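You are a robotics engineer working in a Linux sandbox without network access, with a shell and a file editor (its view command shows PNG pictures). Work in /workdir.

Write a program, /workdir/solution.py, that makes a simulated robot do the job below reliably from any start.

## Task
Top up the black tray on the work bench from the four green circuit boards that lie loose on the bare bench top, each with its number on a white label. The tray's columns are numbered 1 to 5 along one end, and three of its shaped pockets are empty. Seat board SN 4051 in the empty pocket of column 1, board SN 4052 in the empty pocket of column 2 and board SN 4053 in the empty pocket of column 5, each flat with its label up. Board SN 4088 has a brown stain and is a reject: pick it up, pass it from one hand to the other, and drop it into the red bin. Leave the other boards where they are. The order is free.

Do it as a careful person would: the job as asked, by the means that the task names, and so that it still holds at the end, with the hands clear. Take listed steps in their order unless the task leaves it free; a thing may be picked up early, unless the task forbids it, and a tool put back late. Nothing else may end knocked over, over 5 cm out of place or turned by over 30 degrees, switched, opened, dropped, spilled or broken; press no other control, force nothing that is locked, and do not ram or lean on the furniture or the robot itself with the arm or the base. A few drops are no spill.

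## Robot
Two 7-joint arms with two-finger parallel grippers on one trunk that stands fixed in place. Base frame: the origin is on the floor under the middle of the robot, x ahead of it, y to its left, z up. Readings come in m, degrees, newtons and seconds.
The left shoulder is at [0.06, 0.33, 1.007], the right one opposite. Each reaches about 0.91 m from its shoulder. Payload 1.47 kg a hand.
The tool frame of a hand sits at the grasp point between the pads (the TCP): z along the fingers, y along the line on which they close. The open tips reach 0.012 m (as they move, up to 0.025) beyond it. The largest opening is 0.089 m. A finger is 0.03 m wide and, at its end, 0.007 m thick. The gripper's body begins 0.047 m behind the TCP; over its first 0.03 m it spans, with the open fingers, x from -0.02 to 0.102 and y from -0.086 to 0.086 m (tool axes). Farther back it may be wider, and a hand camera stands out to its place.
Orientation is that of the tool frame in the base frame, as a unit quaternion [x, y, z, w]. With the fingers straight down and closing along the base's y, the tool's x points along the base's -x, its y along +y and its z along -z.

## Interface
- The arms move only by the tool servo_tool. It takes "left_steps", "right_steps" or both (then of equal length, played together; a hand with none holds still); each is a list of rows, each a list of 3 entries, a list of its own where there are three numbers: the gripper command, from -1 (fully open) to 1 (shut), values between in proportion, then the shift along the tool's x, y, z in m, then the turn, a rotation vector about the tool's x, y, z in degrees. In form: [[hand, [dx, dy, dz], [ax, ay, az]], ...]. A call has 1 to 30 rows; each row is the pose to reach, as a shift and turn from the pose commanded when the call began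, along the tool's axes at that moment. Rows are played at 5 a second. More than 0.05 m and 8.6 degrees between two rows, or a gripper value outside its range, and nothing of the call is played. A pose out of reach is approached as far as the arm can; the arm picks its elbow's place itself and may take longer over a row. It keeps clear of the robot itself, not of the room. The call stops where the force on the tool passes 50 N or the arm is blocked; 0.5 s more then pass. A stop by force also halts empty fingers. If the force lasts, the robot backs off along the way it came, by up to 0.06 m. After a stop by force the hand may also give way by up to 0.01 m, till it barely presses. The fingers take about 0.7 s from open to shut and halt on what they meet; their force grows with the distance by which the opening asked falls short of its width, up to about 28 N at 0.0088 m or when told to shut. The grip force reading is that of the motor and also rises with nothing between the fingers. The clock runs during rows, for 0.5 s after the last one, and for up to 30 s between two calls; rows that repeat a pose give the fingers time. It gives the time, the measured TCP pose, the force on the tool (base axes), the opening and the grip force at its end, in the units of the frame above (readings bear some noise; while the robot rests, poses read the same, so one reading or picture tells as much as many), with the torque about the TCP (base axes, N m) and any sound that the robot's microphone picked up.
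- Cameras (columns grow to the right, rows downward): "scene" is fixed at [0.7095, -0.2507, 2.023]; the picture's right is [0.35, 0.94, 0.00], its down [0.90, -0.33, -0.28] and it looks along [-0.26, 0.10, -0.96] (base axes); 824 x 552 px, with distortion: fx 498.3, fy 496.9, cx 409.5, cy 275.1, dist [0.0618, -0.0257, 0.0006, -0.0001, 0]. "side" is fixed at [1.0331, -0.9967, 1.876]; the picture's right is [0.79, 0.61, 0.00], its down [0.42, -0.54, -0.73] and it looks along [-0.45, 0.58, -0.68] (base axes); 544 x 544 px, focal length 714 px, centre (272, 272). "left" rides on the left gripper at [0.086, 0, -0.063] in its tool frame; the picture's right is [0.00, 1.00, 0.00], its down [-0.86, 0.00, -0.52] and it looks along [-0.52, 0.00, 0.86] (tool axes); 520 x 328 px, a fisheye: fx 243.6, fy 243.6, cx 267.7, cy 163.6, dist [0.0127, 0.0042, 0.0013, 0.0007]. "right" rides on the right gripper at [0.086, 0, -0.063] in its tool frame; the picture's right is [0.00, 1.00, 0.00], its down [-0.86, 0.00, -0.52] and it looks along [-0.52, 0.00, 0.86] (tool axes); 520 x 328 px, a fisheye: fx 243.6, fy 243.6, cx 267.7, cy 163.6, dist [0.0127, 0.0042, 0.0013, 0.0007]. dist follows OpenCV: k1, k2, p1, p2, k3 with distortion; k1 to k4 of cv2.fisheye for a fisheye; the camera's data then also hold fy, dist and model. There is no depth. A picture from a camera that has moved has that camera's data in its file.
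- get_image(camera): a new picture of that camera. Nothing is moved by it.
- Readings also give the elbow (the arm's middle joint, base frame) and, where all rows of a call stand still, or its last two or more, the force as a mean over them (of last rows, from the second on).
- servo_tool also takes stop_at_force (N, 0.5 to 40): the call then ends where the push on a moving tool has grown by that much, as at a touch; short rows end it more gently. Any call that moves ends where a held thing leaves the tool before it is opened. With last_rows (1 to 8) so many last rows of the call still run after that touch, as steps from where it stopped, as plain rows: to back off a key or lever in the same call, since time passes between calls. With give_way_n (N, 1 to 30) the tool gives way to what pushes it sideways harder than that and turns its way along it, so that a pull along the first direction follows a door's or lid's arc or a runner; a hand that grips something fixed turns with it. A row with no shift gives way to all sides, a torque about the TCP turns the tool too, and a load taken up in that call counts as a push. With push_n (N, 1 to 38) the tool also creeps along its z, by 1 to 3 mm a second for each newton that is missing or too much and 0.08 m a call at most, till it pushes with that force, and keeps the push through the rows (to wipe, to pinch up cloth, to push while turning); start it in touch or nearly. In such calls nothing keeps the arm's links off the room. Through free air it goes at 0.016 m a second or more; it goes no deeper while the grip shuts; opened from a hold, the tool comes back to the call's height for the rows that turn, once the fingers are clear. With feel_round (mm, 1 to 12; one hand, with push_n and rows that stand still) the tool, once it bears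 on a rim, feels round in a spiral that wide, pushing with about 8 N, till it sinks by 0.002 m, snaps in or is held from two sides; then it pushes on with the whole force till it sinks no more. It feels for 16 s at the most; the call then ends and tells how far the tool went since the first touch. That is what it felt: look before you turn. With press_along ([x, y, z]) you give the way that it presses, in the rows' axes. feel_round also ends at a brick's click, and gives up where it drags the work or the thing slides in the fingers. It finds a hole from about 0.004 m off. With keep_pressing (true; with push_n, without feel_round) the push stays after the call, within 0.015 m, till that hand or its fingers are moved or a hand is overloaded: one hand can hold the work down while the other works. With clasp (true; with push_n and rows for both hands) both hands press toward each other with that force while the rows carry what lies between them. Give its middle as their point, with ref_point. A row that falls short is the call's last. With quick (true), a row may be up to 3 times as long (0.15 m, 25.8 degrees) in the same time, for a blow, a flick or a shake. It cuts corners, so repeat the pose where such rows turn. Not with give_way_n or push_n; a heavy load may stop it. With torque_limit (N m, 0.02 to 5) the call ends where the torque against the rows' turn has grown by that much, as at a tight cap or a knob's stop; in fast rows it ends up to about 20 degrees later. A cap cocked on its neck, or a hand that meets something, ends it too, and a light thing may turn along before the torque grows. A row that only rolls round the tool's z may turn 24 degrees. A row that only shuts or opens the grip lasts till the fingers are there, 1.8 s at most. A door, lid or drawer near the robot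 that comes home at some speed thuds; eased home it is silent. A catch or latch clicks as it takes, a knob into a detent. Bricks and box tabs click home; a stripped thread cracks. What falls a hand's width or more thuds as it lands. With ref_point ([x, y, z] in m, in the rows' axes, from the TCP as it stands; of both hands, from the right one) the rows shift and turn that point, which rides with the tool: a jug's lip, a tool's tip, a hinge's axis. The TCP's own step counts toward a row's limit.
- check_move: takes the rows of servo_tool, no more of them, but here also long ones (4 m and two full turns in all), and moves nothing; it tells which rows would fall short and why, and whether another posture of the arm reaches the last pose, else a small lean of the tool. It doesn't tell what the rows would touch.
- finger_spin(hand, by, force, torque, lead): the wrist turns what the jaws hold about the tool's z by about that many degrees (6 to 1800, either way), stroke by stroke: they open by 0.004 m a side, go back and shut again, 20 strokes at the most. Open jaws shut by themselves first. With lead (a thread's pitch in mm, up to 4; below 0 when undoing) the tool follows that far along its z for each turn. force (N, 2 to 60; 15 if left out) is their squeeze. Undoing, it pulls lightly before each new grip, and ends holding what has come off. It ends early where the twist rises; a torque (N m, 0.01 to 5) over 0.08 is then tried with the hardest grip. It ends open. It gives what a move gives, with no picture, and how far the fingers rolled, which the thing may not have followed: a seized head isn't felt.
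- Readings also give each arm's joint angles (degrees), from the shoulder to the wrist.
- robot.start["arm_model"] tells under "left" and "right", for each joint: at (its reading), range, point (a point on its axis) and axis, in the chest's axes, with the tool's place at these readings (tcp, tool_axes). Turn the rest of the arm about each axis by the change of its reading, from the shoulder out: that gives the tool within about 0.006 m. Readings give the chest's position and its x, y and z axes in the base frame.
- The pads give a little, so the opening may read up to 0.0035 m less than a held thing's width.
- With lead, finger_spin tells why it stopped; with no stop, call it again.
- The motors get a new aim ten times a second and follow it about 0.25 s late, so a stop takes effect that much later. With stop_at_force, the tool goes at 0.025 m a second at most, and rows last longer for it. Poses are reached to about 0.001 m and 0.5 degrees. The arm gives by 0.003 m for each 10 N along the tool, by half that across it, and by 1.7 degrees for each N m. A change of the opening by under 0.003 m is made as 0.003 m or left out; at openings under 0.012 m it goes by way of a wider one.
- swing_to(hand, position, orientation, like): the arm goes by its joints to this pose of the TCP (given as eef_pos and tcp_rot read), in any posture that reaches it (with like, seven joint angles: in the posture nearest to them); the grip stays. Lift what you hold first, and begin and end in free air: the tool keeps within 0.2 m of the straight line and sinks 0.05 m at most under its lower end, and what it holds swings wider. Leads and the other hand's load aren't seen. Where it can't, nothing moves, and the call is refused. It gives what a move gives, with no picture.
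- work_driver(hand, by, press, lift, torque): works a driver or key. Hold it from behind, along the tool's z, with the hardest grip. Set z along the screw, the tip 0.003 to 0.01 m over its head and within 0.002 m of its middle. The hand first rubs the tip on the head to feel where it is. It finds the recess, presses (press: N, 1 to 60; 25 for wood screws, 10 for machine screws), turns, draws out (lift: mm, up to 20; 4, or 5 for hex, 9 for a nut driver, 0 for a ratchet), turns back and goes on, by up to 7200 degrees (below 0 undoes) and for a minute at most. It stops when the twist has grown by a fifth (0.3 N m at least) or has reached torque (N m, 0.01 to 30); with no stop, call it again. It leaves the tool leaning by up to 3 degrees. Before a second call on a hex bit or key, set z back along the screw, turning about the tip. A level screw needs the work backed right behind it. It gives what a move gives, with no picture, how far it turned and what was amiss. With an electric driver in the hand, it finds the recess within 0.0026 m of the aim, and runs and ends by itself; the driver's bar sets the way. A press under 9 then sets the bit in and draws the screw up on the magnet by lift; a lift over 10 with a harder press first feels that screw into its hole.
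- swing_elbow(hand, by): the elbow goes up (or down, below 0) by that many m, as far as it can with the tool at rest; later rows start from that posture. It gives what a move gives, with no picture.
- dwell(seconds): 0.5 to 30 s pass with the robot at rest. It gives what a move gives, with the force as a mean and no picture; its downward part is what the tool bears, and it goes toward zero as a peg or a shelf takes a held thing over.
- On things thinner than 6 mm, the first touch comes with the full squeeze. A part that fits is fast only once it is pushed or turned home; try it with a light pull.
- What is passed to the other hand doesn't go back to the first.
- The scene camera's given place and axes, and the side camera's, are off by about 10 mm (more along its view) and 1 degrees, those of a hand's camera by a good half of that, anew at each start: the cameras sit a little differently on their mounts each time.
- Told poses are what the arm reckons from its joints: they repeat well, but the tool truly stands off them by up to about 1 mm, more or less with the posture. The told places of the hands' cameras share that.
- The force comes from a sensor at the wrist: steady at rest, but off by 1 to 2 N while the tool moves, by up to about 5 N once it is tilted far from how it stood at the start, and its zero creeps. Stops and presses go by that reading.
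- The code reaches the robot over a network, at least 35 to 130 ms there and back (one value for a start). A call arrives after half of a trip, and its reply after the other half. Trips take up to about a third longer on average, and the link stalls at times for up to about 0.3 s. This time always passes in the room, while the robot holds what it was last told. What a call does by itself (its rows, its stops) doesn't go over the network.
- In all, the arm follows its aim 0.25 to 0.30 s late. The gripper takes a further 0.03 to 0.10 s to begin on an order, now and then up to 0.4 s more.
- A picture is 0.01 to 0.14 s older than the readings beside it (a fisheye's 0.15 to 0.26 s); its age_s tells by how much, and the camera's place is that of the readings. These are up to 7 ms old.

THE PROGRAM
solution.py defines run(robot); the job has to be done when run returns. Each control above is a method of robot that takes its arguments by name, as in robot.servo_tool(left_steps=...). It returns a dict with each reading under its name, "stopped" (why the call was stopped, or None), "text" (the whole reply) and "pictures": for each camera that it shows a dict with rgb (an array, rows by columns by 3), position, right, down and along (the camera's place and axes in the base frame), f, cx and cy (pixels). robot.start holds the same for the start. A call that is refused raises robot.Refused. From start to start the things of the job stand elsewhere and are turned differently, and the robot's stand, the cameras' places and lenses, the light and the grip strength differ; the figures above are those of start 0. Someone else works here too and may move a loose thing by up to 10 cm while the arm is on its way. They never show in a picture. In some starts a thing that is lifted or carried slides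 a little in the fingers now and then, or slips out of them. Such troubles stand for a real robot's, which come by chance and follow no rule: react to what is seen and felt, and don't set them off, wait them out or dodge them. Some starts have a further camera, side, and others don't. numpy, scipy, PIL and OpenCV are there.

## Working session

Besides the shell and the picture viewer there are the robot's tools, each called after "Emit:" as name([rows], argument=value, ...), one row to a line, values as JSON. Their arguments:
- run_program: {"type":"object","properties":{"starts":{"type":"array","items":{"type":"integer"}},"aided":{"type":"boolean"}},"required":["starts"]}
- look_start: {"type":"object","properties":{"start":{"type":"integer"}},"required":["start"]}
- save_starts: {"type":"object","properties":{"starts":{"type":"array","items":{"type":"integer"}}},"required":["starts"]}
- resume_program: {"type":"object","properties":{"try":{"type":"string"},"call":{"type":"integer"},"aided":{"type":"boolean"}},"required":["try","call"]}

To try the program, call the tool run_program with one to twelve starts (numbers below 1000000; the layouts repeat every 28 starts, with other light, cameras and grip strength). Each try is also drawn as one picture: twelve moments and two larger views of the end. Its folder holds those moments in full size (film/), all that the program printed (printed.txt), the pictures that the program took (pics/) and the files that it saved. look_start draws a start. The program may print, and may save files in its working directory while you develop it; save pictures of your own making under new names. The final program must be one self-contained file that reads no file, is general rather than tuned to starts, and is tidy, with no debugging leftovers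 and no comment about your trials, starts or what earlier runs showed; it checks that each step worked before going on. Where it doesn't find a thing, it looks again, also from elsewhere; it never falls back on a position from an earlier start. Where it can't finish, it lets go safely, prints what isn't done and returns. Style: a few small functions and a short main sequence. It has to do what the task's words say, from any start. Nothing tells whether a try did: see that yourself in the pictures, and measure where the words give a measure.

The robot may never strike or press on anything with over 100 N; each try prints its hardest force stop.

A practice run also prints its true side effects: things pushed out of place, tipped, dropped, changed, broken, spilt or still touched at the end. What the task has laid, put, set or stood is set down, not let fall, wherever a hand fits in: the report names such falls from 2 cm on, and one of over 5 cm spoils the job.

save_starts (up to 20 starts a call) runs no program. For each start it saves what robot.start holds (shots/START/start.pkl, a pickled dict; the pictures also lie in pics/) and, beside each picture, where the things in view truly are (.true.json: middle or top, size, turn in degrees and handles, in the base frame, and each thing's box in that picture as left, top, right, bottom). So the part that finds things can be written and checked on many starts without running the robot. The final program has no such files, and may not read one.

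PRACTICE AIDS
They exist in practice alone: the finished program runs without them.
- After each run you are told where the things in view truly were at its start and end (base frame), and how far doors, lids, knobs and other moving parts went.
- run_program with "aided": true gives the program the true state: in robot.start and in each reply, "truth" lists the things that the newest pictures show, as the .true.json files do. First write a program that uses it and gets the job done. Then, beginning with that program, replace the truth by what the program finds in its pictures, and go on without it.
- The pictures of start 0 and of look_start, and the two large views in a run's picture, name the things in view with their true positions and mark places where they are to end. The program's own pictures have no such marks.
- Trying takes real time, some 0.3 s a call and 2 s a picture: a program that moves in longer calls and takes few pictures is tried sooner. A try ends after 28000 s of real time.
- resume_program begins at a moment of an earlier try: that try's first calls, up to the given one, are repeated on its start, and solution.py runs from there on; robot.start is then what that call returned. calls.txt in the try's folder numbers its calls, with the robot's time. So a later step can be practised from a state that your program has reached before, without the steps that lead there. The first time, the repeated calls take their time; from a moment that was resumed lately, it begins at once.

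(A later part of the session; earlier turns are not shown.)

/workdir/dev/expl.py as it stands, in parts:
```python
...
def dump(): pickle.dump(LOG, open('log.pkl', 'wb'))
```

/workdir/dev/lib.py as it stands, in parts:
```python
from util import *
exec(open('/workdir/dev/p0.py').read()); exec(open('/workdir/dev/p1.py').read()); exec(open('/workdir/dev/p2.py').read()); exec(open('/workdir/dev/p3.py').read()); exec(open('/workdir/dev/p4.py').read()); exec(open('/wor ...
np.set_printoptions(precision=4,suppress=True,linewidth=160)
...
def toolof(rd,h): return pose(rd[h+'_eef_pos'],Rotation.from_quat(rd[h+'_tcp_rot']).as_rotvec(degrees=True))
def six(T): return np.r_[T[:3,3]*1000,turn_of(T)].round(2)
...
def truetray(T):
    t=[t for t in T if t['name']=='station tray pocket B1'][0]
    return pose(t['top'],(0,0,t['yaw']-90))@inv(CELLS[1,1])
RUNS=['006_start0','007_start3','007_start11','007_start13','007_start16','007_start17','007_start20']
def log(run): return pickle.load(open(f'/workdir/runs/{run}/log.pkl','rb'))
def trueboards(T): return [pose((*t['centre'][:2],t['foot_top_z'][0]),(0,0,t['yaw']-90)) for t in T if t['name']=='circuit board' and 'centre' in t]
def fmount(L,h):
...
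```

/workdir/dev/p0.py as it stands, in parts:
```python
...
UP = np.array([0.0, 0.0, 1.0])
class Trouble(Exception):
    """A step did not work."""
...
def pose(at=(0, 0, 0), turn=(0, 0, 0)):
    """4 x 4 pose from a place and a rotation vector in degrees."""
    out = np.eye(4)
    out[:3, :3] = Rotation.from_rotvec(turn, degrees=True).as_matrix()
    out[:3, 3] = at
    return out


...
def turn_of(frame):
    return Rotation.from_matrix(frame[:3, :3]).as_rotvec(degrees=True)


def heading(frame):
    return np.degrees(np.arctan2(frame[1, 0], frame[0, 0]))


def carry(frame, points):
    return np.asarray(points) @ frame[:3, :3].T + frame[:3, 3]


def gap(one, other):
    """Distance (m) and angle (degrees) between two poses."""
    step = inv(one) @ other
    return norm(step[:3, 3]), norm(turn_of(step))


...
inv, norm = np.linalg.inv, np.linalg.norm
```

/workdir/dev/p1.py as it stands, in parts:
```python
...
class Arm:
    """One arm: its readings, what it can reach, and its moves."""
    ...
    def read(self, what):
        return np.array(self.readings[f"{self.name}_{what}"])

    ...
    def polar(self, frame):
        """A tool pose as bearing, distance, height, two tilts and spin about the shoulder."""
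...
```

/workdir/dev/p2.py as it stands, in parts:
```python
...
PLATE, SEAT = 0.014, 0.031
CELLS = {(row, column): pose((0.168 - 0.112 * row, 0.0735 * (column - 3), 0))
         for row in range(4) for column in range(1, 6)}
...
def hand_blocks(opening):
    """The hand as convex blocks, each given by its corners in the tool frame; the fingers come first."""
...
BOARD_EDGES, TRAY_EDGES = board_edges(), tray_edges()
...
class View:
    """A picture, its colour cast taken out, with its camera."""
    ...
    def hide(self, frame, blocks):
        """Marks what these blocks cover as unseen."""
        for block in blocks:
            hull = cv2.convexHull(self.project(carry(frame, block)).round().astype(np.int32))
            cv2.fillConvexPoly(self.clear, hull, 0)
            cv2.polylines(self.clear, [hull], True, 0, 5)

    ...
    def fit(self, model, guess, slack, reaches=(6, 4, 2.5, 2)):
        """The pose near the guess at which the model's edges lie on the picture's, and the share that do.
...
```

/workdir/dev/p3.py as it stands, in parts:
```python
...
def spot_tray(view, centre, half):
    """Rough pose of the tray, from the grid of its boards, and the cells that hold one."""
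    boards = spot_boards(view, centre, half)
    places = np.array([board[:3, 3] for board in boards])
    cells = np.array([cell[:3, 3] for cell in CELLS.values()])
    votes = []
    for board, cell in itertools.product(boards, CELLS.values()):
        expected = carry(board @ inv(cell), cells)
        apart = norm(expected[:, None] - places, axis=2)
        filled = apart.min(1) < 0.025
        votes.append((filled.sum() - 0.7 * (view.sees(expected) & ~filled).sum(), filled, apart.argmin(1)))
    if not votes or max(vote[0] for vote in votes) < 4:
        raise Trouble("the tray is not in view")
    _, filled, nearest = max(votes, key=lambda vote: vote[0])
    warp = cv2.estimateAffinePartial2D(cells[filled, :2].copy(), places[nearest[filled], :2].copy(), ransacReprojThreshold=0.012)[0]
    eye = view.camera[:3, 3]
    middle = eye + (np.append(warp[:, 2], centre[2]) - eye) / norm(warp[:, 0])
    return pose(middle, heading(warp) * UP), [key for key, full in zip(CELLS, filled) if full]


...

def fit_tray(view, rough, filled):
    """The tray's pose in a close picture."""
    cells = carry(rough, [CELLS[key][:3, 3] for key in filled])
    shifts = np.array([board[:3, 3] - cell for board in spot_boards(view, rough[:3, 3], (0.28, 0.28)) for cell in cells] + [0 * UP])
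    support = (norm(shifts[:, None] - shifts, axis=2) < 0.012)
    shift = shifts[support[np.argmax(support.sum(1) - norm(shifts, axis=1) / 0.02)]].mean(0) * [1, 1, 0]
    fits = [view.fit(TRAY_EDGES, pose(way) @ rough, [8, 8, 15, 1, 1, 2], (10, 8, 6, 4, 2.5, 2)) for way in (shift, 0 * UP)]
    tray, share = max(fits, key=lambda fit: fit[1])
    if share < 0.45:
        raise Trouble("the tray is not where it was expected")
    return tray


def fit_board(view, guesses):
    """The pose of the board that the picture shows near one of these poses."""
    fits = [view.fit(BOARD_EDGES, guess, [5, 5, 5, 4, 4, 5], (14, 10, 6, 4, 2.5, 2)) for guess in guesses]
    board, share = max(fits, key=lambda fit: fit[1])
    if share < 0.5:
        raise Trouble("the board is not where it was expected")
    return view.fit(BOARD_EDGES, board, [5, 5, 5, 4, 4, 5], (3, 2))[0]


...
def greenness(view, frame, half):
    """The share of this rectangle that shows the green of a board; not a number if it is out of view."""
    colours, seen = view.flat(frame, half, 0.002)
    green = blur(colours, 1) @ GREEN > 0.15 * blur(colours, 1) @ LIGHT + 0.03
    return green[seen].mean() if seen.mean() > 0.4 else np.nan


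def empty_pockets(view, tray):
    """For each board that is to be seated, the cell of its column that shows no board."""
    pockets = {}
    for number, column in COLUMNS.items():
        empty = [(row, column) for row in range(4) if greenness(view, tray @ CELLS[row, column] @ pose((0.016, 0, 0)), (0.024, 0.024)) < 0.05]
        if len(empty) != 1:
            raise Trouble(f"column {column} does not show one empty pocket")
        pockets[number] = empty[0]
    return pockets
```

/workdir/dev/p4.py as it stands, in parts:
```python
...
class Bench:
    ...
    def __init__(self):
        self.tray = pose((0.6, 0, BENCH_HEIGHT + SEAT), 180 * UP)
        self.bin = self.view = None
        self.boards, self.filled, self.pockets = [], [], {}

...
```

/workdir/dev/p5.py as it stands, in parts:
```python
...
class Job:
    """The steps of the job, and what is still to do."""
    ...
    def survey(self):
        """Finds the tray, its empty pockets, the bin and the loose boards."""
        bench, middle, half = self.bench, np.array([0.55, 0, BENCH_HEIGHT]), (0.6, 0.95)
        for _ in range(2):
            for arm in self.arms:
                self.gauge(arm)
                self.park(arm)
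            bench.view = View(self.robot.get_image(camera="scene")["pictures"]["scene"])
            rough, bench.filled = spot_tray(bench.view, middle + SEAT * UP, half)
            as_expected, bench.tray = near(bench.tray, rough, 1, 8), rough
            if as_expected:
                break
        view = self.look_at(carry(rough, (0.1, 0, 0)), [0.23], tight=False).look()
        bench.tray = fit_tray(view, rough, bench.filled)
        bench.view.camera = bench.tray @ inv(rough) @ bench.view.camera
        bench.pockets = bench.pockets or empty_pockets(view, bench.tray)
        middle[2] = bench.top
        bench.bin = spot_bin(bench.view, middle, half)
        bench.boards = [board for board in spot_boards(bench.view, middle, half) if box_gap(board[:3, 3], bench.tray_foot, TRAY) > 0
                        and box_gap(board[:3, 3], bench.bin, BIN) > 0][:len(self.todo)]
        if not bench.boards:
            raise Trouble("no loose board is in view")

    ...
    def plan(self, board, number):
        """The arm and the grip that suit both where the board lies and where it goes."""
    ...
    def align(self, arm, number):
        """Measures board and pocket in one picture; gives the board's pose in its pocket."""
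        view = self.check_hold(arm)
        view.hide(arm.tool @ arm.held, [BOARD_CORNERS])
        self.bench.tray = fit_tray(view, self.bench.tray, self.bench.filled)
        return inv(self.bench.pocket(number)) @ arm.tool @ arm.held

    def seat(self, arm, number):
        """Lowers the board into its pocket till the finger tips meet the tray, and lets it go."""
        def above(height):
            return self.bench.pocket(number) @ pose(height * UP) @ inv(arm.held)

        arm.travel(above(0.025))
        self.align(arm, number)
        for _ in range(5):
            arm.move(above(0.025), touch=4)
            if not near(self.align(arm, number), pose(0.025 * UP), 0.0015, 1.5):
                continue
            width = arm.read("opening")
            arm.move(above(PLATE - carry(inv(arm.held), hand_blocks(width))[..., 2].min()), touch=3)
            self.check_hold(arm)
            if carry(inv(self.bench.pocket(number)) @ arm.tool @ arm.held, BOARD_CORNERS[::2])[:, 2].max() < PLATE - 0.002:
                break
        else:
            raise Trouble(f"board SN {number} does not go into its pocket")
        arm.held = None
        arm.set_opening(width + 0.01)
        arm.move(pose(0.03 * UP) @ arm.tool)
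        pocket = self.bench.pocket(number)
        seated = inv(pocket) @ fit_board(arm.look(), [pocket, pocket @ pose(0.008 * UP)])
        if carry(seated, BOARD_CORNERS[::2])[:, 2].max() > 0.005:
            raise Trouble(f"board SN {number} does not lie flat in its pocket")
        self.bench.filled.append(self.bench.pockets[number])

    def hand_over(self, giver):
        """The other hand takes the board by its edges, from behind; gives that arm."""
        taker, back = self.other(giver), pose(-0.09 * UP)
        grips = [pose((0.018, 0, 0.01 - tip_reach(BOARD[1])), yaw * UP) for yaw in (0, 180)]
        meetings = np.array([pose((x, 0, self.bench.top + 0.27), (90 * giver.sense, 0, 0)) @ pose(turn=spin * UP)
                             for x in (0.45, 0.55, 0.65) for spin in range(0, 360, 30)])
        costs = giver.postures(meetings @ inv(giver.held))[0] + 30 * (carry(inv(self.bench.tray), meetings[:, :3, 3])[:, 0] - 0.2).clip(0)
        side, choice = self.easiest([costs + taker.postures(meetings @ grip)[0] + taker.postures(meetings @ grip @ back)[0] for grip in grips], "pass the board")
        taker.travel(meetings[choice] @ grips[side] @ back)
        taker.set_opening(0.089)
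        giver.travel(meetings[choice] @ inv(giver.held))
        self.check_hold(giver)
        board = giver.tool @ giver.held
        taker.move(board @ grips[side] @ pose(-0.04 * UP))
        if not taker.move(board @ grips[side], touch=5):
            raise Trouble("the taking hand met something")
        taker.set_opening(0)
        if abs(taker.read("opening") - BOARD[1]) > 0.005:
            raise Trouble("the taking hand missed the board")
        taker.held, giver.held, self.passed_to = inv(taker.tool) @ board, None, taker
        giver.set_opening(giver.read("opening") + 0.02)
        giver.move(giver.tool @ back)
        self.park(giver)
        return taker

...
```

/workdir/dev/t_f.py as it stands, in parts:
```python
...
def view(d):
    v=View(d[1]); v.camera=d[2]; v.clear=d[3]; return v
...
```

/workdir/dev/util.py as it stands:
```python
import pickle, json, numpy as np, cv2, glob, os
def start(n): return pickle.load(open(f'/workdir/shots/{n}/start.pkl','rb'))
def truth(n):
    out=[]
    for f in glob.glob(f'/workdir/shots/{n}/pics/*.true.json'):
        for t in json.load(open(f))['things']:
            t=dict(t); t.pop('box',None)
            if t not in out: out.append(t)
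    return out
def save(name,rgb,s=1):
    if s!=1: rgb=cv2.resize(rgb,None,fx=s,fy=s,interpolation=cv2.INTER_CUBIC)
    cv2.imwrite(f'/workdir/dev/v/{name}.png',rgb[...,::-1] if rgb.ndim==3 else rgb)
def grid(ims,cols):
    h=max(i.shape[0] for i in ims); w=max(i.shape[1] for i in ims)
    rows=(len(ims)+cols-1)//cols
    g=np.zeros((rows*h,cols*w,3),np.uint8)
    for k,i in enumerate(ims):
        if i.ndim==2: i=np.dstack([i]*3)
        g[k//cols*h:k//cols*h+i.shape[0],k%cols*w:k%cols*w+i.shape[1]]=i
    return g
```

```bash
cd /workdir/dev; python - <<'E'
s=open('/workdir/dev/p3.py').read()
a=s.index('def fit_tray'); b=s.index('def fit_board')
s=s[:a]+'''def fit_tray(view, rough):
    """The pose of the tray that a close picture shows within a few centimetres of this one."""
    guesses = [rough @ pose((x, y, 0)) for x in np.arange(-3, 4) * 0.009 for y in (-0.012, 0, 0.012)]
    tray, share = max((view.fit(TRAY_EDGES, guess, [8, 8, 15, 1, 1, 2], (10, 6, 4, 2.5, 2)) for guess in guesses), key=lambda fit: fit[1])
    if share < 0.55:
        raise Trouble("the tray is not where it was expected")
    return view.fit(TRAY_EDGES, tray, [8, 8, 8, 1, 1, 2], (3, 2))[0]


'''+s[b:]
s=s.replace('''    """Rough pose of the tray, from the grid of its boards, and the cells that hold one."""''','''    """Rough pose of the tray, from the grid of its boards."""''')
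s=s.replace('''    return pose(middle, heading(warp) * UP), [key for key, full in zip(CELLS, filled) if full]''','''    return pose(middle, heading(warp) * UP)''')
open('/workdir/dev/p3.py','w').write(s)
s=open('/workdir/dev/p5.py').read()
s=s.replace("rough, bench.filled = spot_tray","rough = spot_tray").replace("fit_tray(view, rough, bench.filled)","fit_tray(view, rough)").replace("empty_pockets(view,","empty_pockets(bench.view,").replace("self.bench.tray, self.bench.filled)","self.bench.tray)").replace("        self.bench.filled.append(self.bench.pockets[number])\n","")
open('/workdir/dev/p5.py','w').write(s)
s=open('/workdir/dev/p4.py').read()
s=s.replace("self.boards, self.filled, self.pockets = [], [], {}","self.boards, self.pockets = [], {}")
open('/workdir/dev/p4.py','w').write(s)
E
cat > t_t.py <<'E'
from lib import *
import time
for run in RUNS:
  L=log(run); TF=[truetray(l[4]) for l in L if l[4] and any('pocket B1' in t['name'] for t in l[4])][0]
  sv=View([l for l in L if l[0]=='scene'][0][2]); rough=spot_tray(sv,np.array([.55,0,.911]),(.6,.95))
  sv.camera=TF@inv(rough)@sv.camera
  print(run,np.array([[greenness(sv,TF@CELLS[r,c]@pose((.016,0,0)),(.024,.024)) for r in range(4)] for c in (1,2,5)]).round(2).tolist())
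  for h in('left','right'):
    M=fmount(L,h)
    for tag,cam,pic,rd,tr in L:
        if cam!=h or tag!='tray': continue
        v=View(pic,M); v.hide(toolof(rd,h),hand_blocks(rd[h+'_opening'])[:4])
        t=time.time();F=fit_tray(v,rough);t=time.time()-t; sh=v.fit(TRAY_EDGES,F,[1]*6,(2,))[1]
        fs=[v.fit(TRAY_EDGES,rough @ pose((x, y, 0)), [8, 8, 15, 1, 1, 2], (10, 6, 4, 2.5, 2)) for x in np.arange(-3, 4) * 0.009 for y in (-0.012, 0, 0.012)]
        good=[s for f,s in fs if gap(f,F)[0]<.004]; bad=[s for f,s in fs if gap(f,F)[0]>=.004]
        print('  ',h,six(inv(TF)@F).round(1),round(sh,2),len(good),np.round(max(bad),2),round(t,1))
E
python t_t.py
```

```text
006_start0 [[0.57, 0.0, 0.62, 0.65], [0.59, 0.0, 0.58, 0.64], [0.0, 0.54, 0.62, 0.68]]
   left [ 0.9 -0.6  0.4 -0.2  0.2 -0.2] 0.79 7 0.49 0.3
   left [ 0.5 -1.3 -0.  -0.2  0.  -0.1] 0.75 6 0.55 0.3
   left [ 0.3 -1.9 -0.5 -0.3 -0.  -0.1] 0.69 5 0.6 0.3
   right [-0.   1.   1.  -0.3  0.3 -0.2] 0.81 6 0.55 0.4
   right [-0.2  2.   0.3 -0.1  0.  -0.1] 0.7 6 0.61 0.3
   right [-0.4  0.6  0.7  0.1  0.3 -0.1] 0.72 6 0.59 0.4
   right [-0.9  0.7  0.5  0.2  0.  -0.2] 0.72 6 0.56 0.4
007_start3 [[0.65, 0.0, 0.73, 0.77], [0.63, 0.0, 0.72, 0.76], [0.0, 0.7, 0.76, 0.8]]
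   left [-0.4  0.1  1.4  0.   0.3  0.1] 0.78 5 0.59 0.4
   left [ 0.4 -1.1 -0.9 -0.4 -0.  -0.1] 0.75 6 0.49 0.3
   left [-0.  -0.2 -0.6 -0.  -0.3 -0.1] 0.69 6 0.59 0.3
   left [ 1.   0.8  1.8  0.6  0.4 -0.2] 0.76 4 0.62 0.4
   right [-1.  -0.6  1.9 -0.   0.3  0.2] 0.77 6 0.42 0.4
   right [-0.8 -0.5  0.  -0.2 -0.2  0.1] 0.72 5 0.62 0.7
   right [-0.8 -0.5 -0.7  0.5  0.1  0.1] 0.72 5 0.61 0.3
   right [-0.8 -0.   1.1  0.2  0.5  0. ] 0.82 5 0.57 0.3
007_start11 [[0.58, 0.0, 0.74, 0.75], [0.58, 0.0, 0.68, 0.79], [0.0, 0.65, 0.72, 0.79]]
   left [-0.2  0.6  0.5 -0.5  0.3 -0.1] 0.77 6 0.57 0.3
   left [ 1.8  1.8 -0.4 -0.2 -0.3 -0.6] 0.75 7 0.44 0.3
   left [ 0.   3.1  0.6  0.2 -0.1 -0.6] 0.71 6 0.6 0.3
   left [ 0.8  1.8  1.5  0.2  0.4 -0.6] 0.71 6 0.52 0.3
   right [ 1.4  0.7 -2.4  0.9 -0.4  0.2] 0.71 6 0.59 0.4
   right [ 0.2 -1.3  0.9  0.1  0.3  0.6] 0.68 6 0.55 0.4
   right [ 2.4 -3.1  0.  -0.4 -0.   0.5] 0.72 5 0.6 0.3
   right [ 3.6 -1.2 -1.4  0.  -0.6  0.4] 0.78 5 0.56 0.3
007_start13 [[0.61, 0.0, 0.72, 0.76], [0.59, 0.0, 0.69, 0.74], [0.0, 0.66, 0.72, 0.77]]
   left [ 1.8 -0.5 -3.6 -0.1 -0.8  0.1] 0.78 4 0.58 0.3
   left [-1.5 -0.6 -0.2  0.4  0.2  0.3] 0.71 6 0.5 0.3
   left [-2.3 -3.6 -0.6 -0.6  0.4  0.3] 0.7 4 0.6 0.4
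   left [ 1.2 -2.6 -1.8 -0.7 -0.2  0.2] 0.79 5 0.58 0.3
   right [ 0.5  0.4 -0.3  0.2  0.   0.2] 0.73 6 0.54 0.4
   right [-0.5  2.2  0.1  0.  -0.   0.1] 0.73 5 0.61 0.3
   right [-0.5 -0.6 -0.1  0.1  0.2  0.1] 0.73 6 0.6 0.3
   right [ 1.4 -0.1  0.2  0.   0.2  0.1] 0.8 6 0.55 0.3
007_start16 [[0.49, 0.0, 0.57, 0.64], [0.5, 0.0, 0.58, 0.63], [0.0, 0.53, 0.58, 0.66]]
   left [-2.  -2.  -0.3 -0.8  0.4  0.1] 0.74 6 0.52 0.3
   left [ 2.6  2.7 -0.6  0.  -0.5 -0.6] 0.75 2 0.49 0.3
   left [-2.2  4.5  1.8  0.5  0.4 -0.6] 0.68 2 0.59 0.5
   left [-2.5  1.6  2.5 -0.   1.  -0.6] 0.75 2 0.59 0.5
   right [-0.3 -3.1  1.8  0.3  0.7  0.5] 0.76 3 0.59 0.5
   right [ 1.4 -0.2  0.3 -0.4 -0.1  0.1] 0.67 3 0.58 0.5
   right [ 0.7  0.4 -2.2  0.8 -0.3  0. ] 0.72 3 0.59 0.5
   right [-0.7  0.8 -0.2  0.7  0.6 -0.1] 0.83 3 0.55 0.5
007_start17 [[0.58, 0.0, 0.65, 0.68], [0.52, 0.0, 0.62, 0.66], [0.0, 0.54, 0.62, 0.66]]
   left [-1.6 -0.1  2.4 -0.2  0.6 -0.1] 0.75 6 0.56 0.5
   left [ 0.4  0.4 -0.3 -0.6  0.  -0.5] 0.73 6 0.49 0.5
   left [-0.9  1.6 -0.3  0.1 -0.4 -0.5] 0.7 3 0.58 0.5
   left [-0.5  1.5  1.8  0.6  0.4 -0.5] 0.74 3 0.6 0.5
   right [ 1.8 -0.4 -0.2 -0.  -0.3 -0. ] 0.74 4 0.59 0.5
   right [-3.6  1.8  0.6  0.2 -0.  -0.4] 0.71 5 0.58 0.5
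   right [-0.5 -0.6  1.3  0.1  0.3 -0.3] 0.72 6 0.59 0.5
   right [ 1.6 -1.1  0.7 -0.2  0.2 -0.3] 0.81 2 0.55 0.5
007_start20 [[0.6, 0.0, 0.74, 0.78], [0.63, 0.0, 0.71, 0.75], [0.0, 0.68, 0.76, 0.77]]
   left [ 0.2  0.6  0.4 -0.3  0.2 -0.3] 0.74 6 0.46 0.4
   left [-0.6  0.9  0.8  0.1 -0.1 -0.3] 0.68 5 0.43 0.4
   left [ 0.6  1.4  2.   0.4  0.4 -0.3] 0.75 4 0.51 0.3
   right [-0.3  1.4 -2.4  0.6 -0.2  0.2] 0.73 6 0.41 0.4
```

```bash
cd /workdir/dev; cat > w.py <<'E'


# ---- development only
import pickle, sys
LOG, EV = [], []
_run, _look, _call, _swing, _plan, _align, _hold = run, Arm.look, Arm.call, Arm.swing, Job.plan, Job.align, Job.check_hold
def _six(T): return np.r_[T[:3, 3] * 1000, turn_of(T)].round(1)
def _who(): 
    f, names = sys._getframe(2), []
    while f and len(names) < 6: names.append(f.f_code.co_name); f = f.f_back
    return [n for n in names if not n.startswith('_') and n not in ('look', 'call', 'move', '<genexpr>')]
def ev(arm, *a): EV.append(f"{arm.readings['time_s']:6.1f} " + ' '.join(map(str, a))); open('events.txt', 'w').write('\n'.join(EV) + '\n')
class _Robot:
    def __init__(s, r): s.r = r
    def __getattr__(s, k): return getattr(s.r, k)
    def get_image(s, camera):
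        s.last = s.r.get_image(camera=camera)
        if camera == 'scene': LOG.append(('scene', 'scene', s.last['pictures']['scene'], {}, s.last.get('truth')))
        return s.last
def _l(self):
    v = _look(self)
    LOG.append((_who()[0], self.name, v.lens, {'mount': self.mount, 'held': self.held, 'tray': JOB[0].bench.tray, 'who': _who(), **{k: x for k, x in self.readings.items() if k not in ('pictures', 'truth', 'text', 'arm_model')}}, self.robot.last.get('truth')))
    ev(self, 'look', len(LOG) - 1, self.name, _who()[:2], 'gauged', round(self.gauged, 2))
    return v
def _c(self, method, **kw):
    try: s = _call(self, method, **kw)
    finally:
        r = self.readings
        if r['stopped'] or 'heard' in r['text'] or 'sound' in r['text']: ev(self, 'STOP', self.name, _who()[:3], r['stopped'], self.read('contact_force'), self.read('eef_pos'), [l for l in r['text'].split('\n') if 'sound' in l or 'heard' in l])
    if _who()[0] == 'set_opening': ev(self, 'opening', self.name, self.read('opening'), self.read('contact_force'))
    return s
def _s(self, goal): ev(self, 'SWING', self.name, self.polar(self.tool).round(2), self.polar(goal).round(2), self.read('joint angles')); print('SWING'); _swing(self, goal)
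def _p(self, board, number):
    arm, grip, width = _plan(self, board, number)
    ev(arm, 'plan', number, arm.name, 'board', _six(board), 'yaw', round(heading(grip)), 'lean', round(np.degrees(np.arcsin(grip[2, 0]))))
    print(number, arm.name, round(heading(grip)), round(np.degrees(np.arcsin(grip[2, 0]))), round(arm.readings['time_s']))
    return arm, grip, width
def _a(self, arm, number):
    x = _align(self, arm, number); ev(arm, 'align', _six(x)); return x
def _h(self, arm):
    old = arm.held; v = _hold(self, arm); ev(arm, 'hold change', _six(inv(old) @ arm.held), 'share', round(v.fit(BOARD_EDGES, arm.tool @ arm.held, [1] * 6, (2,))[1], 2)); return v
_read, _init, JOB = read_label, Job.__init__, []
def read_label(view, board):
    m = _read(view, board); ev(JOB[0].arms[0], 'read', (m - m.min()).round(2)); return m
def _i(self, robot): _init(self, robot); JOB.append(self)
_T = Trouble.__init__
def _t(self, msg): _T(self, msg); ev(JOB[0].arms[0], 'TROUBLE', msg)
Arm.look, Arm.call, Arm.swing, Job.plan, Job.align, Job.check_hold, Job.__init__, Trouble.__init__ = _l, _c, _s, _p, _a, _h, _i, _t
def run(robot):
    np.set_printoptions(suppress=True, linewidth=200)
    try: _run(_Robot(robot))
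    finally: pickle.dump(LOG, open('log.pkl', 'wb'))
E
cat > mk.sh <<'E'
cd /workdir/dev; cat p0.py p1.py p2.py p3.py p4.py p5.py > final.py; cat final.py w.py > ../solution.py; python -m pyflakes final.py 2>/dev/null; wc -l final.py
E
sh mk.sh
cat > t_plan.py <<'E'
from lib import *
import sys,time
class R: pass
for n in map(int,sys.argv[1:]) if sys.argv[1:] else range(28):
    r=R(); r.start=start(n); T=truth(n); job=Job(r); b=job.bench
    b.view=View(r.start['pictures']['scene']); mid=np.array([.55,0,.88])
    rough=spot_tray(b.view,mid+SEAT*UP,(.6,.95)); b.tray=truetray(T); b.view.camera=b.tray@inv(rough)@b.view.camera
    t=[t for t in T if t['name']=='rework bin'][0]; b.bin=pose((*t['centre'][:2],.88),t['yaw']*UP)
    b.boards=sorted([x for x in trueboards(T) if x[2,3]<.89],key=lambda x:carry(inv(b.tray),x[:3,3])[1]); b.pockets={'4051':(1,1),'4052':(1,2),'4053':(0,5)}
    out=[]
    E=job.easiest
    def e(c,w): job.c=np.min(c); return E(c,w)
    job.easiest=e
    for B,nums in zip(b.boards,(['4088'],['4051','4052'],['4051','4052'],['4053'])):
        for num in nums:
            try:
                arm,g,w=job.plan(B,num); out.append(f"{num[2:]}{arm.name[0]} {round(heading(g)):4d}/{round(np.degrees(np.arcsin(g[2,0]))):3d} {job.c:4.1f}")
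            except Trouble: out.append(f'{num[2:]}  ---- NONE ---')
    print(f'{n:2d}',' | '.join(out),flush=True)
E
time python t_plan.py
```

```text
894 final.py
 0 88l    0/  0  0.2 | 51l    0/-10  0.9 | 52l    0/-20  1.2 | 51r   90/-10  1.5 | 52r   90/  0  1.2 | 53r  -90/ 20  2.8
 1 88l    0/  0  0.0 | 51  ---- NONE --- | 52  ---- NONE --- | 51  ---- NONE --- | 52  ---- NONE --- | 53r  180/ 20  2.9
 2 88l  -90/ 10  1.6 | 51l  -90/-10  1.5 | 52l  -90/-10  1.5 | 51l    0/  0  1.2 | 52l    0/-10  0.8 | 53r  -90/ 20  2.3
 3 88l    0/  0  0.0 | 51l   90/  0  1.1 | 52l   90/ 10  1.5 | 51  ---- NONE --- | 52  ---- NONE --- | 53r   90/  0  1.1
 4 88l    0/  0  0.1 | 51l  180/ 10  2.8 | 52l  180/ 20  3.1 | 51l   90/ 20  2.5 | 52l   90/ 30  3.6 | 53r  180/  0  3.5
 5 88l    0/  0  0.1 | 51l    0/  0  1.1 | 52l    0/-10  0.8 | 51  ---- NONE --- | 52  ---- NONE --- | 53r  -90/ 10  3.3
 6 88l  -90/  0  2.4 | 51l   90/ 10  2.6 | 52l  180/ 20  3.5 | 51l  180/ 40  7.5 | 52l  180/ 40  6.7 | 53r  -90/ 10  1.8
 7 88l    0/  0  0.0 | 51l    0/-20  2.1 | 52l    0/-20  1.8 | 51l   90/  0  1.1 | 52l   90/ 10  1.7 | 53r   90/-20  2.1
 8 88l    0/  0  0.0 | 51l    0/-10  1.1 | 52l    0/-10  1.3 | 51l   90/ 10  1.5 | 52r   90/ 10  2.1 | 53  ---- NONE ---
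 9 88l    0/  0  0.2 | 51l    0/-10  0.7 | 52l    0/-20  1.2 | 51l    0/-10  1.1 | 52r    0/  0  0.6 | 53r  -90/ 30  3.2
10 88l    0/  0  0.2 | 51l   90/  0  1.4 | 52l   90/ 10  1.8 | 51l  -90/ 10  1.6 | 52l  -90/  0  2.4 | 53r  -90/ 20  2.8
11 88l  -90/  0  2.1 | 51l   90/ 20  2.7 | 52l  180/ 20  4.1 | 51l    0/-10  1.4 | 52l    0/-20  1.1 | 53  ---- NONE ---
12 88l    0/-10  1.3 | 51l    0/-10  0.8 | 52l    0/-10  1.1 | 51l    0/-10  0.8 | 52r    0/-20  1.0 | 53r  -90/ 10  1.6
13 88l    0/  0  0.6 | 51  ---- NONE --- | 52  ---- NONE --- | 51l  -90/ 20  3.6 | 52l   90/-20  3.8 | 53r    0/ 10  2.2
14 88l    0/  0  0.1 | 51l   90/ 10  1.6 | 52l   90/ 10  1.6 | 51l    0/-10  2.0 | 52l    0/-10  1.1 | 53r   90/ 10  2.2
15 88l    0/  0  0.1 | 51l    0/-20  1.5 | 52r   90/ 20  2.0 | 51r   90/  0  1.2 | 52r   90/  0  1.2 | 53r  180/ 10  2.8
16 88l    0/  0  0.1 | 51l    0/-10  0.7 | 52l    0/-10  0.8 | 51l   90/ 10  1.7 | 52r   90/  0  1.4 | 53r   90/ 10  2.0
17 88l    0/  0  0.0 | 51l    0/-20  1.5 | 52l    0/-10  1.2 | 51  ---- NONE --- | 52  ---- NONE --- | 53r  -90/  0  1.4
18 88l    0/  0  0.1 | 51l    0/-20  1.5 | 52l    0/-20  1.5 | 51l    0/-20  2.1 | 52l    0/-20  2.2 | 53r   90/ 10  1.4
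19 88l    0/  0  1.4 | 51r   90/-10  2.0 | 52r   90/-10  2.0 | 51r    0/  0  1.1 | 52r    0/  0  0.9 | 53r    0/ 20  3.9
20 88  ---- NONE --- | 51l   90/  0  1.8 | 52l   90/  0  1.8 | 51l  -90/ 10  2.8 | 52l  -90/ 10  2.8 | 53l   90/ 40  4.5
21 88l    0/  0  0.0 | 51  ---- NONE --- | 52  ---- NONE --- | 51l    0/-10  1.3 | 52l    0/-10  0.8 | 53r    0/ 10  1.7
22 88l    0/  0  0.1 | 51l    0/-10  0.9 | 52l    0/-20  1.7 | 51l  -90/-10  1.6 | 52r  -90/  0  1.2 | 53r   90/ 30  3.0
23 88l    0/  0  0.0 | 51r  -90/ 40  6.3 | 52r  -90/ 40  6.0 | 51l   90/ 10  2.4 | 52l   90/ 20  3.4 | 53r  -90/-20  2.8
24 88l    0/  0  0.0 | 51l   90/  0  1.1 | 52l   90/  0  1.3 | 51l   90/  0  1.1 | 52l   90/  0  1.3 | 53r  -90/  0  1.4
25 88l    0/ 10  0.5 | 51l    0/  0  1.1 | 52r    0/  0  0.9 | 51l   90/ 10  1.6 | 52l    0/-20  1.7 | 53r  -90/-10  1.6
26 88l    0/  0  0.0 | 51l  -90/  0  1.9 | 52l   90/ 10  2.5 | 51l    0/  0  1.1 | 52l    0/-10  0.5 | 53r  -90/ 20  2.6
27 88l    0/  0  0.1 | 51l    0/-20  1.4 | 52l    0/-30  2.1 | 51  ---- NONE --- | 52  ---- NONE --- | 53r  180/ 40  4.9
real	1m28.457s
user	1m27.004s
sys	0m7.916s
```

Emit:
run_program(starts=[0,14], aided=true)

```text
start 0: the program ran to its end; ended at 422 s after 261 calls; force stops 0; side effects: none; picture: runs/008_start0/film.png
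truly, at the start (base frame, m): circuit board middle [0.469, 0.354, 0.887], turned 158.0 degrees; rework bin middle [0.46, -0.452, 0.91], turned 180.0 degrees; circuit board middle [0.533, 0.225, 0.887], turned -175.0 degrees; station tray pocket B1 top [0.61, -0.005, 0.911], turned -90.0 degrees; circuit board middle [0.43, 0.122, 0.887], turned 83.0 degrees; station tray pocket B2 top [0.61, -0.079, 0.911], turned -90.0 degrees; circuit board middle [0.742, -0.493, 0.887], turned -159.0 degrees; station tray pocket A5 top [0.498, -0.299, 0.911], turned -90.0 degrees; circuit board middle [0.498, -0.152, 0.918], turned -91.0 degrees; circuit board middle [0.498, -0.225, 0.918], turned -90.0 degrees; circuit board middle [0.498, -0.078, 0.918], turned -91.0 degrees; circuit board middle [0.498, -0.005, 0.918], turned -90.0 degrees; circuit board middle [0.61, -0.153, 0.918], turned -90.0 degrees; circuit board middle [0.61, -0.225, 0.918], turned -90.0 degrees; circuit board middle [0.61, -0.299, 0.918], turned -89.0 degrees; station tray middle [0.66, -0.152, 0.917], turned -90.0 degrees
truly, at the end (base frame, m): circuit board middle [0.473, -0.454, 0.889], turned -75.0 degrees; rework bin middle [0.46, -0.452, 0.91], turned 180.0 degrees; circuit board middle [0.61, -0.005, 0.918], turned -91.0 degrees; station tray pocket B1 top [0.61, -0.005, 0.911], turned -90.0 degrees; circuit board middle [0.609, -0.077, 0.918], turned -90.0 degrees; station tray pocket B2 top [0.61, -0.079, 0.911], turned -90.0 degrees; circuit board middle [0.484, -0.303, 0.932], turned -79.0 degrees; station tray pocket A5 top [0.498, -0.299, 0.911], turned -90.0 degrees
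truly, parts that move: tester power switch turns from 0 (shut) to 90 (open) degrees: 0 at the start, 0 to 0 on the way, 0 at the end; white near button slides from 0 (shut) to 4 (open) mm: -0 at the start, -0 to -0 on the way, -0 at the end; black far button slides from 0 (shut) to 4 (open) mm: -0 at the start, -0 to -0 on the way, -0 at the end; drive switch turns from 0 (shut) to 90 (open) degrees: 0 at the start, 0 to 0 on the way, 0 at the end; red stop button slides from 0 (shut) to 7 (open) mm: 0 at the start, 0 to 0 on the way, 0 at the end; clamp switch turns from 0 (shut) to 90 (open) degrees: 0 at the start, 0 to 0 on the way, 0 at the end; green start button slides from 0 (shut) to 4 (open) mm: -0 at the start, -0 to -0 on the way, -0 at the end; test probes slides from 0 (shut) to 3 (open) mm: -0 at the start, -0 to -0 on the way, -0 at the end
4088 left 0 0 48
4052 right 90 0 126
4051 left 0 -10 192
Trying again: the board slipped out of the left hand
Trying again: the board is not where it was expected
4051 left 0 -10 281
4053 right 90 -20 343
Trying again: the board slipped out of the right hand
4053 right -90 0 395
Trying again: the board slipped out of the right hand
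Not done: board SN 4053

start 14: the program ran to its end; ended at 338 s after 200 calls; force stops 0; side effects: none; picture: runs/008_start14/film.png
truly, at the start (base frame, m): circuit board middle [0.438, 0.568, 0.887], turned 61.0 degrees; rework bin middle [0.549, -0.455, 0.91], turned 170.0 degrees; circuit board middle [0.588, 0.33, 0.887], turned 7.0 degrees; station tray pocket B1 top [0.61, 0.095, 0.914], turned -90.0 degrees; circuit board middle [0.481, 0.248, 0.887], turned 167.0 degrees; station tray pocket B2 top [0.61, 0.021, 0.913], turned -90.0 degrees; circuit board middle [0.759, -0.469, 0.887], turned 50.0 degrees; station tray pocket A5 top [0.498, -0.199, 0.911], turned -90.0 degrees; circuit board middle [0.498, -0.123, 0.919], turned -90.0 degrees; circuit board middle [0.498, -0.051, 0.919], turned -91.0 degrees; circuit board middle [0.498, 0.096, 0.92], turned -90.0 degrees; circuit board middle [0.498, 0.023, 0.92], turned -91.0 degrees; circuit board middle [0.61, -0.123, 0.919], turned -90.0 degrees; circuit board middle [0.61, -0.051, 0.919], turned -90.0 degrees; circuit board middle [0.61, -0.198, 0.918], turned -91.0 degrees; station tray middle [0.66, -0.052, 0.919], turned -90.0 degrees
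truly, at the end (base frame, m): circuit board middle [0.562, -0.459, 0.889], turned -90.0 degrees; rework bin middle [0.549, -0.455, 0.91], turned 170.0 degrees; circuit board middle [0.609, 0.097, 0.92], turned -90.0 degrees; station tray pocket B1 top [0.61, 0.095, 0.914], turned -90.0 degrees; circuit board middle [0.608, 0.022, 0.92], turned -90.0 degrees; station tray pocket B2 top [0.61, 0.021, 0.913], turned -90.0 degrees; circuit board middle [0.497, -0.201, 0.918], turned -91.0 degrees; station tray pocket A5 top [0.498, -0.199, 0.911], turned -90.0 degrees
truly, parts that move: tester power switch turns from 0 (shut) to 90 (open) degrees: 0 at the start, 0 to 0 on the way, 0 at the end; white near button slides from 0 (shut) to 4 (open) mm: -0 at the start, -0 to -0 on the way, -0 at the end; black far button slides from 0 (shut) to 4 (open) mm: -0 at the start, -0 to -0 on the way, -0 at the end; drive switch turns from 0 (shut) to 90 (open) degrees: 0 at the start, 0 to 0 on the way, 0 at the end; red stop button slides from 0 (shut) to 7 (open) mm: 0 at the start, 0 to 0 on the way, 0 at the end; clamp switch turns from 0 (shut) to 90 (open) degrees: 0 at the start, 0 to 0 on the way, 0 at the end; green start button slides from 0 (shut) to 4 (open) mm: -0 at the start, -0 to -0 on the way, -0 at the end; yellow read button slides from 0 (shut) to 4 (open) mm: -0 at the start, -0 to -0 on the way, -0 at the end
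Trying again: the board is not where it was expected
4088 left 0 0 87
4052 right -90 20 166
4051 left 90 10 233
4053 right -90 -10 288
```

```bash
cd /workdir; cat runs/008_start0/events.txt | cut -c1-230
```

```text
  10.7 look 0 left ['gauge', 'survey'] gauged 1.0
  21.5 look 1 right ['gauge', 'survey'] gauged 0.93
  28.5 look 3 right ['survey', 'run'] gauged 0.93
  47.9 look 4 left ['find', 'pick'] gauged 1.0
  47.9 read [2.   1.74 1.58 0.  ]
  47.9 plan 4088 left board [467.3 354.8 880.3   0.3  -0.6  68.4] yaw 0 lean 0
  54.3 opening left 0.0508 [0.3 0.  0. ]
  58.4 look 5 left ['find', 'pick'] gauged 1.0
  58.4 read [2.55 2.32 2.   0.  ]
  61.5 opening left 0.0347 [0.1 0.5 0.5]
  62.5 look 6 left ['check_hold', 'pick'] gauged 1.0
  62.5 hold change [-0.2  0.1  0.2  0.3 -0.5 -0. ] share 0.66
  62.5 read [2.43 2.13 1.84 0.  ]
  71.3 opening right 0.0888 [-0.1 -0.9  0.3]
  78.5 look 7 left ['check_hold', 'hand_over'] gauged 1.0
  78.5 hold change [-1.4 -1.  -1.8 -0.3  5.  -0. ] share 0.7
  84.4 opening right 0.0575 [ 2.7 -1.4  0.3]
  85.6 opening left 0.0547 [ 0.1 -0.1  0.3]
 100.3 look 8 right ['discard', 'next_board'] gauged 0.93
 107.2 opening right 0.0676 [ 0.  -0.5  0.1]
 108.8 look 9 right ['discard', 'next_board'] gauged 0.93
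 115.5 opening left 0.0888 [ 0.5  0.2 -0.2]
 126.2 look 10 left ['find', 'pick'] gauged 1.0
 126.2 read [1.32 0.   0.96 2.55]
 126.2 plan 4052 right board [428.4 123.9 880.3   1.    0.1  -6.9] yaw 90 lean 0
 145.4 opening right 0.0336 [0.2 0.1 0. ]
 149.4 look 11 right ['find', 'pick'] gauged 0.93
 149.4 read [0.95 0.   0.83 2.28]
 152.5 opening right 0.0168 [ 0.5 -0.4  0.5]
 153.5 look 12 right ['check_hold', 'pick'] gauged 0.93
 153.5 hold change [-2.4  0.9  0.3 -0.2  0.4 -0.1] share 0.66
 153.5 read [1.03 0.   0.84 2.42]
 162.3 look 13 right ['check_hold', 'align'] gauged 0.93
 162.3 hold change [-0.4  1.5 -0.4 -1.1 -1.   0.2] share 0.59
 162.3 align [-1.6  4.1 78.7 -1.4 -1.  -0.1]
 165.9 look 14 right ['check_hold', 'align'] gauged 0.93
 165.9 hold change [-0.5  0.8  0.8  0.6  0.8 -0.1] share 0.59
 165.9 align [ 0.7  0.2 25.9  0.1  0.7 -0. ]
 168.1 look 15 right ['check_hold', 'seat'] gauged 0.93
 168.1 hold change [ 0.6 -0.9 -0.4  0.6 -1.5  1.1] share 0.62
 169.5 opening right 0.0269 [ 0.1 -0.2  0. ]
 170.7 look 16 right ['seat', 'next_board'] gauged 0.93
 191.6 look 17 left ['find', 'pick'] gauged 1.0
 191.6 read [0.   1.27 1.37 2.83]
 191.6 plan 4051 left board [531.6 225.4 880.3   0.2  -0.2  95.4] yaw 0 lean -10
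 197.5 opening left 0.0508 [ 0.3  0.5 -0.1]
 201.5 look 18 left ['find', 'pick'] gauged 1.0
 201.5 read [0.   1.32 1.36 2.92]
 205.1 opening left 0.0352 [0.4 0.2 0.1]
 206.1 look 19 left ['check_hold', 'pick'] gauged 1.0
 206.1 hold change [ -2.7   0.4 -15.6  -0.2   5.1   0.8] share 0.69
 206.1 read [0.   1.46 1.52 3.08]
 206.9 TROUBLE the board slipped out of the left hand
 206.9 STOP left ['travel', 'seat', 'next_board'] stopped in row 1 (left hand): the held thing left the tool; the commanded pose is now the measured one [0.3 0.4 0. ] [0.5457 0.1891 0.9356] []
 208.2 opening left 0.012 [0.5 0.5 0. ]
 218.7 opening right 0.0888 [ 0.1 -0.1  0. ]
 224.7 look 21 right ['survey', 'run'] gauged 0.93
 236.1 opening left 0.0883 [0.6 0.4 0.1]
 248.7 look 22 left ['find', 'pick'] gauged 1.0
 248.7 TROUBLE the board is not where it was expected
 263.1 look 24 right ['survey', 'run'] gauged 0.93
 281.2 look 25 left ['find', 'pick'] gauged 1.0
 281.2 read [0.   0.92 1.17 2.63]
 281.2 plan 4051 left board [497.9 302.7 880.1   1.   -0.9  95.1] yaw 0 lean -10
 288.8 opening left 0.0504 [0.5 0.2 0.2]
 292.8 look 26 left ['find', 'pick'] gauged 1.0
 292.8 read [0.   1.28 1.24 2.82]
 296.1 opening left 0.0347 [0.4 0.3 0.4]
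 297.1 look 27 left ['check_hold', 'pick'] gauged 1.0
 297.1 hold change [ 0.1  0.3  0.1  0.  -0.1  0. ] share 0.63
 297.1 read [0.   1.57 1.63 3.09]
 310.0 look 28 left ['check_hold', 'align'] gauged 1.0
 310.0 hold change [-1.1 -1.4 -0.8  1.1  1.6  0.2] share 0.68
 310.0 align [-1.6  0.2 77.8  1.2  1.5  0.2]
 313.8 look 29 left ['check_hold', 'align'] gauged 1.0
 313.8 hold change [ 0.2  0.  -0.  -0.3  0.9 -0.1] share 0.68
 313.8 align [-0.5  0.  25.  -0.5  1.2  0.3]
 316.1 look 30 left ['check_hold', 'seat'] gauged 1.0
 316.1 hold change [-0.3  0.2  0.1 -0.   0.1 -0. ] share 0.7
 317.4 opening left 0.0449 [0.7 0.4 0.4]
 318.6 look 31 left ['seat', 'next_board'] gauged 1.0
 343.2 look 32 right ['find', 'pick'] gauged 0.96
 343.2 read [0.88 0.63 0.   2.2 ]
 343.2 plan 4053 right board [ 742.2 -494.   880.5    0.5   -1.   110.9] yaw 90 lean -20
 354.3 opening right 0.0336 [ 0.  -0.4 -0.3]
 358.3 look 33 right ['find', 'pick'] gauged 0.96
 358.3 read [0.12 0.07 0.   1.79]
 361.6 opening right 0.0168 [ 0.1 -0.3 -0.3]
 362.6 look 34 right ['check_hold', 'pick'] gauged 0.96
 362.6 hold change [-3.8  1.   0.8 -0.3  0.4 -0.7] share 0.56
 362.6 read [0.08 0.15 0.   1.61]
 366.5 TROUBLE the board slipped out of the right hand
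 366.5 STOP right ['travel', 'seat', 'next_board'] stopped in row 5 (right hand): the held thing left the tool; the commanded pose is now the measured one [ 0.2 -0.4 -0.5] [ 0.6833 -0.4084  1.0248] ['heard: thud']
 367.7 opening right 0.012 [ 0.3 -0.1 -0.3]
 376.9 opening right 0.0888 [ 0.2 -0.1 -0.3]
 382.9 look 36 right ['survey', 'run'] gauged 0.96
 395.3 look 37 right ['find', 'pick'] gauged 0.96
 395.3 read [0.97 0.8  0.   2.31]
 395.3 plan 4053 right board [ 657.3 -432.   880.7    0.2    0.4  124.6] yaw -90 lean 0
 401.1 opening right 0.0336 [ 0.1 -0.3 -0.2]
 405.1 look 38 right ['find', 'pick'] gauged 0.96
 405.1 read [0.38 0.   0.09 1.61]
 408.4 opening right 0.0173 [ 0.  -0.3  0.3]
 409.4 look 39 right ['check_hold', 'pick'] gauged 0.96
 409.4 hold change [-0.5  0.1 -0.6  0.5  0.  -0.1] share 0.73
 409.4 read [0.12 0.   0.17 1.64]
 413.9 TROUBLE the board slipped out of the right hand
 413.9 STOP right ['travel', 'seat', 'next_board'] stopped in row 10 (right hand): the held thing left the tool; the commanded pose is now the measured one [ 0.2 -0.4 -0.4] [ 0.5329 -0.2888  1.0233] []
 415.1 opening right 0.012 [ 0.1 -0.5 -0.4]
```

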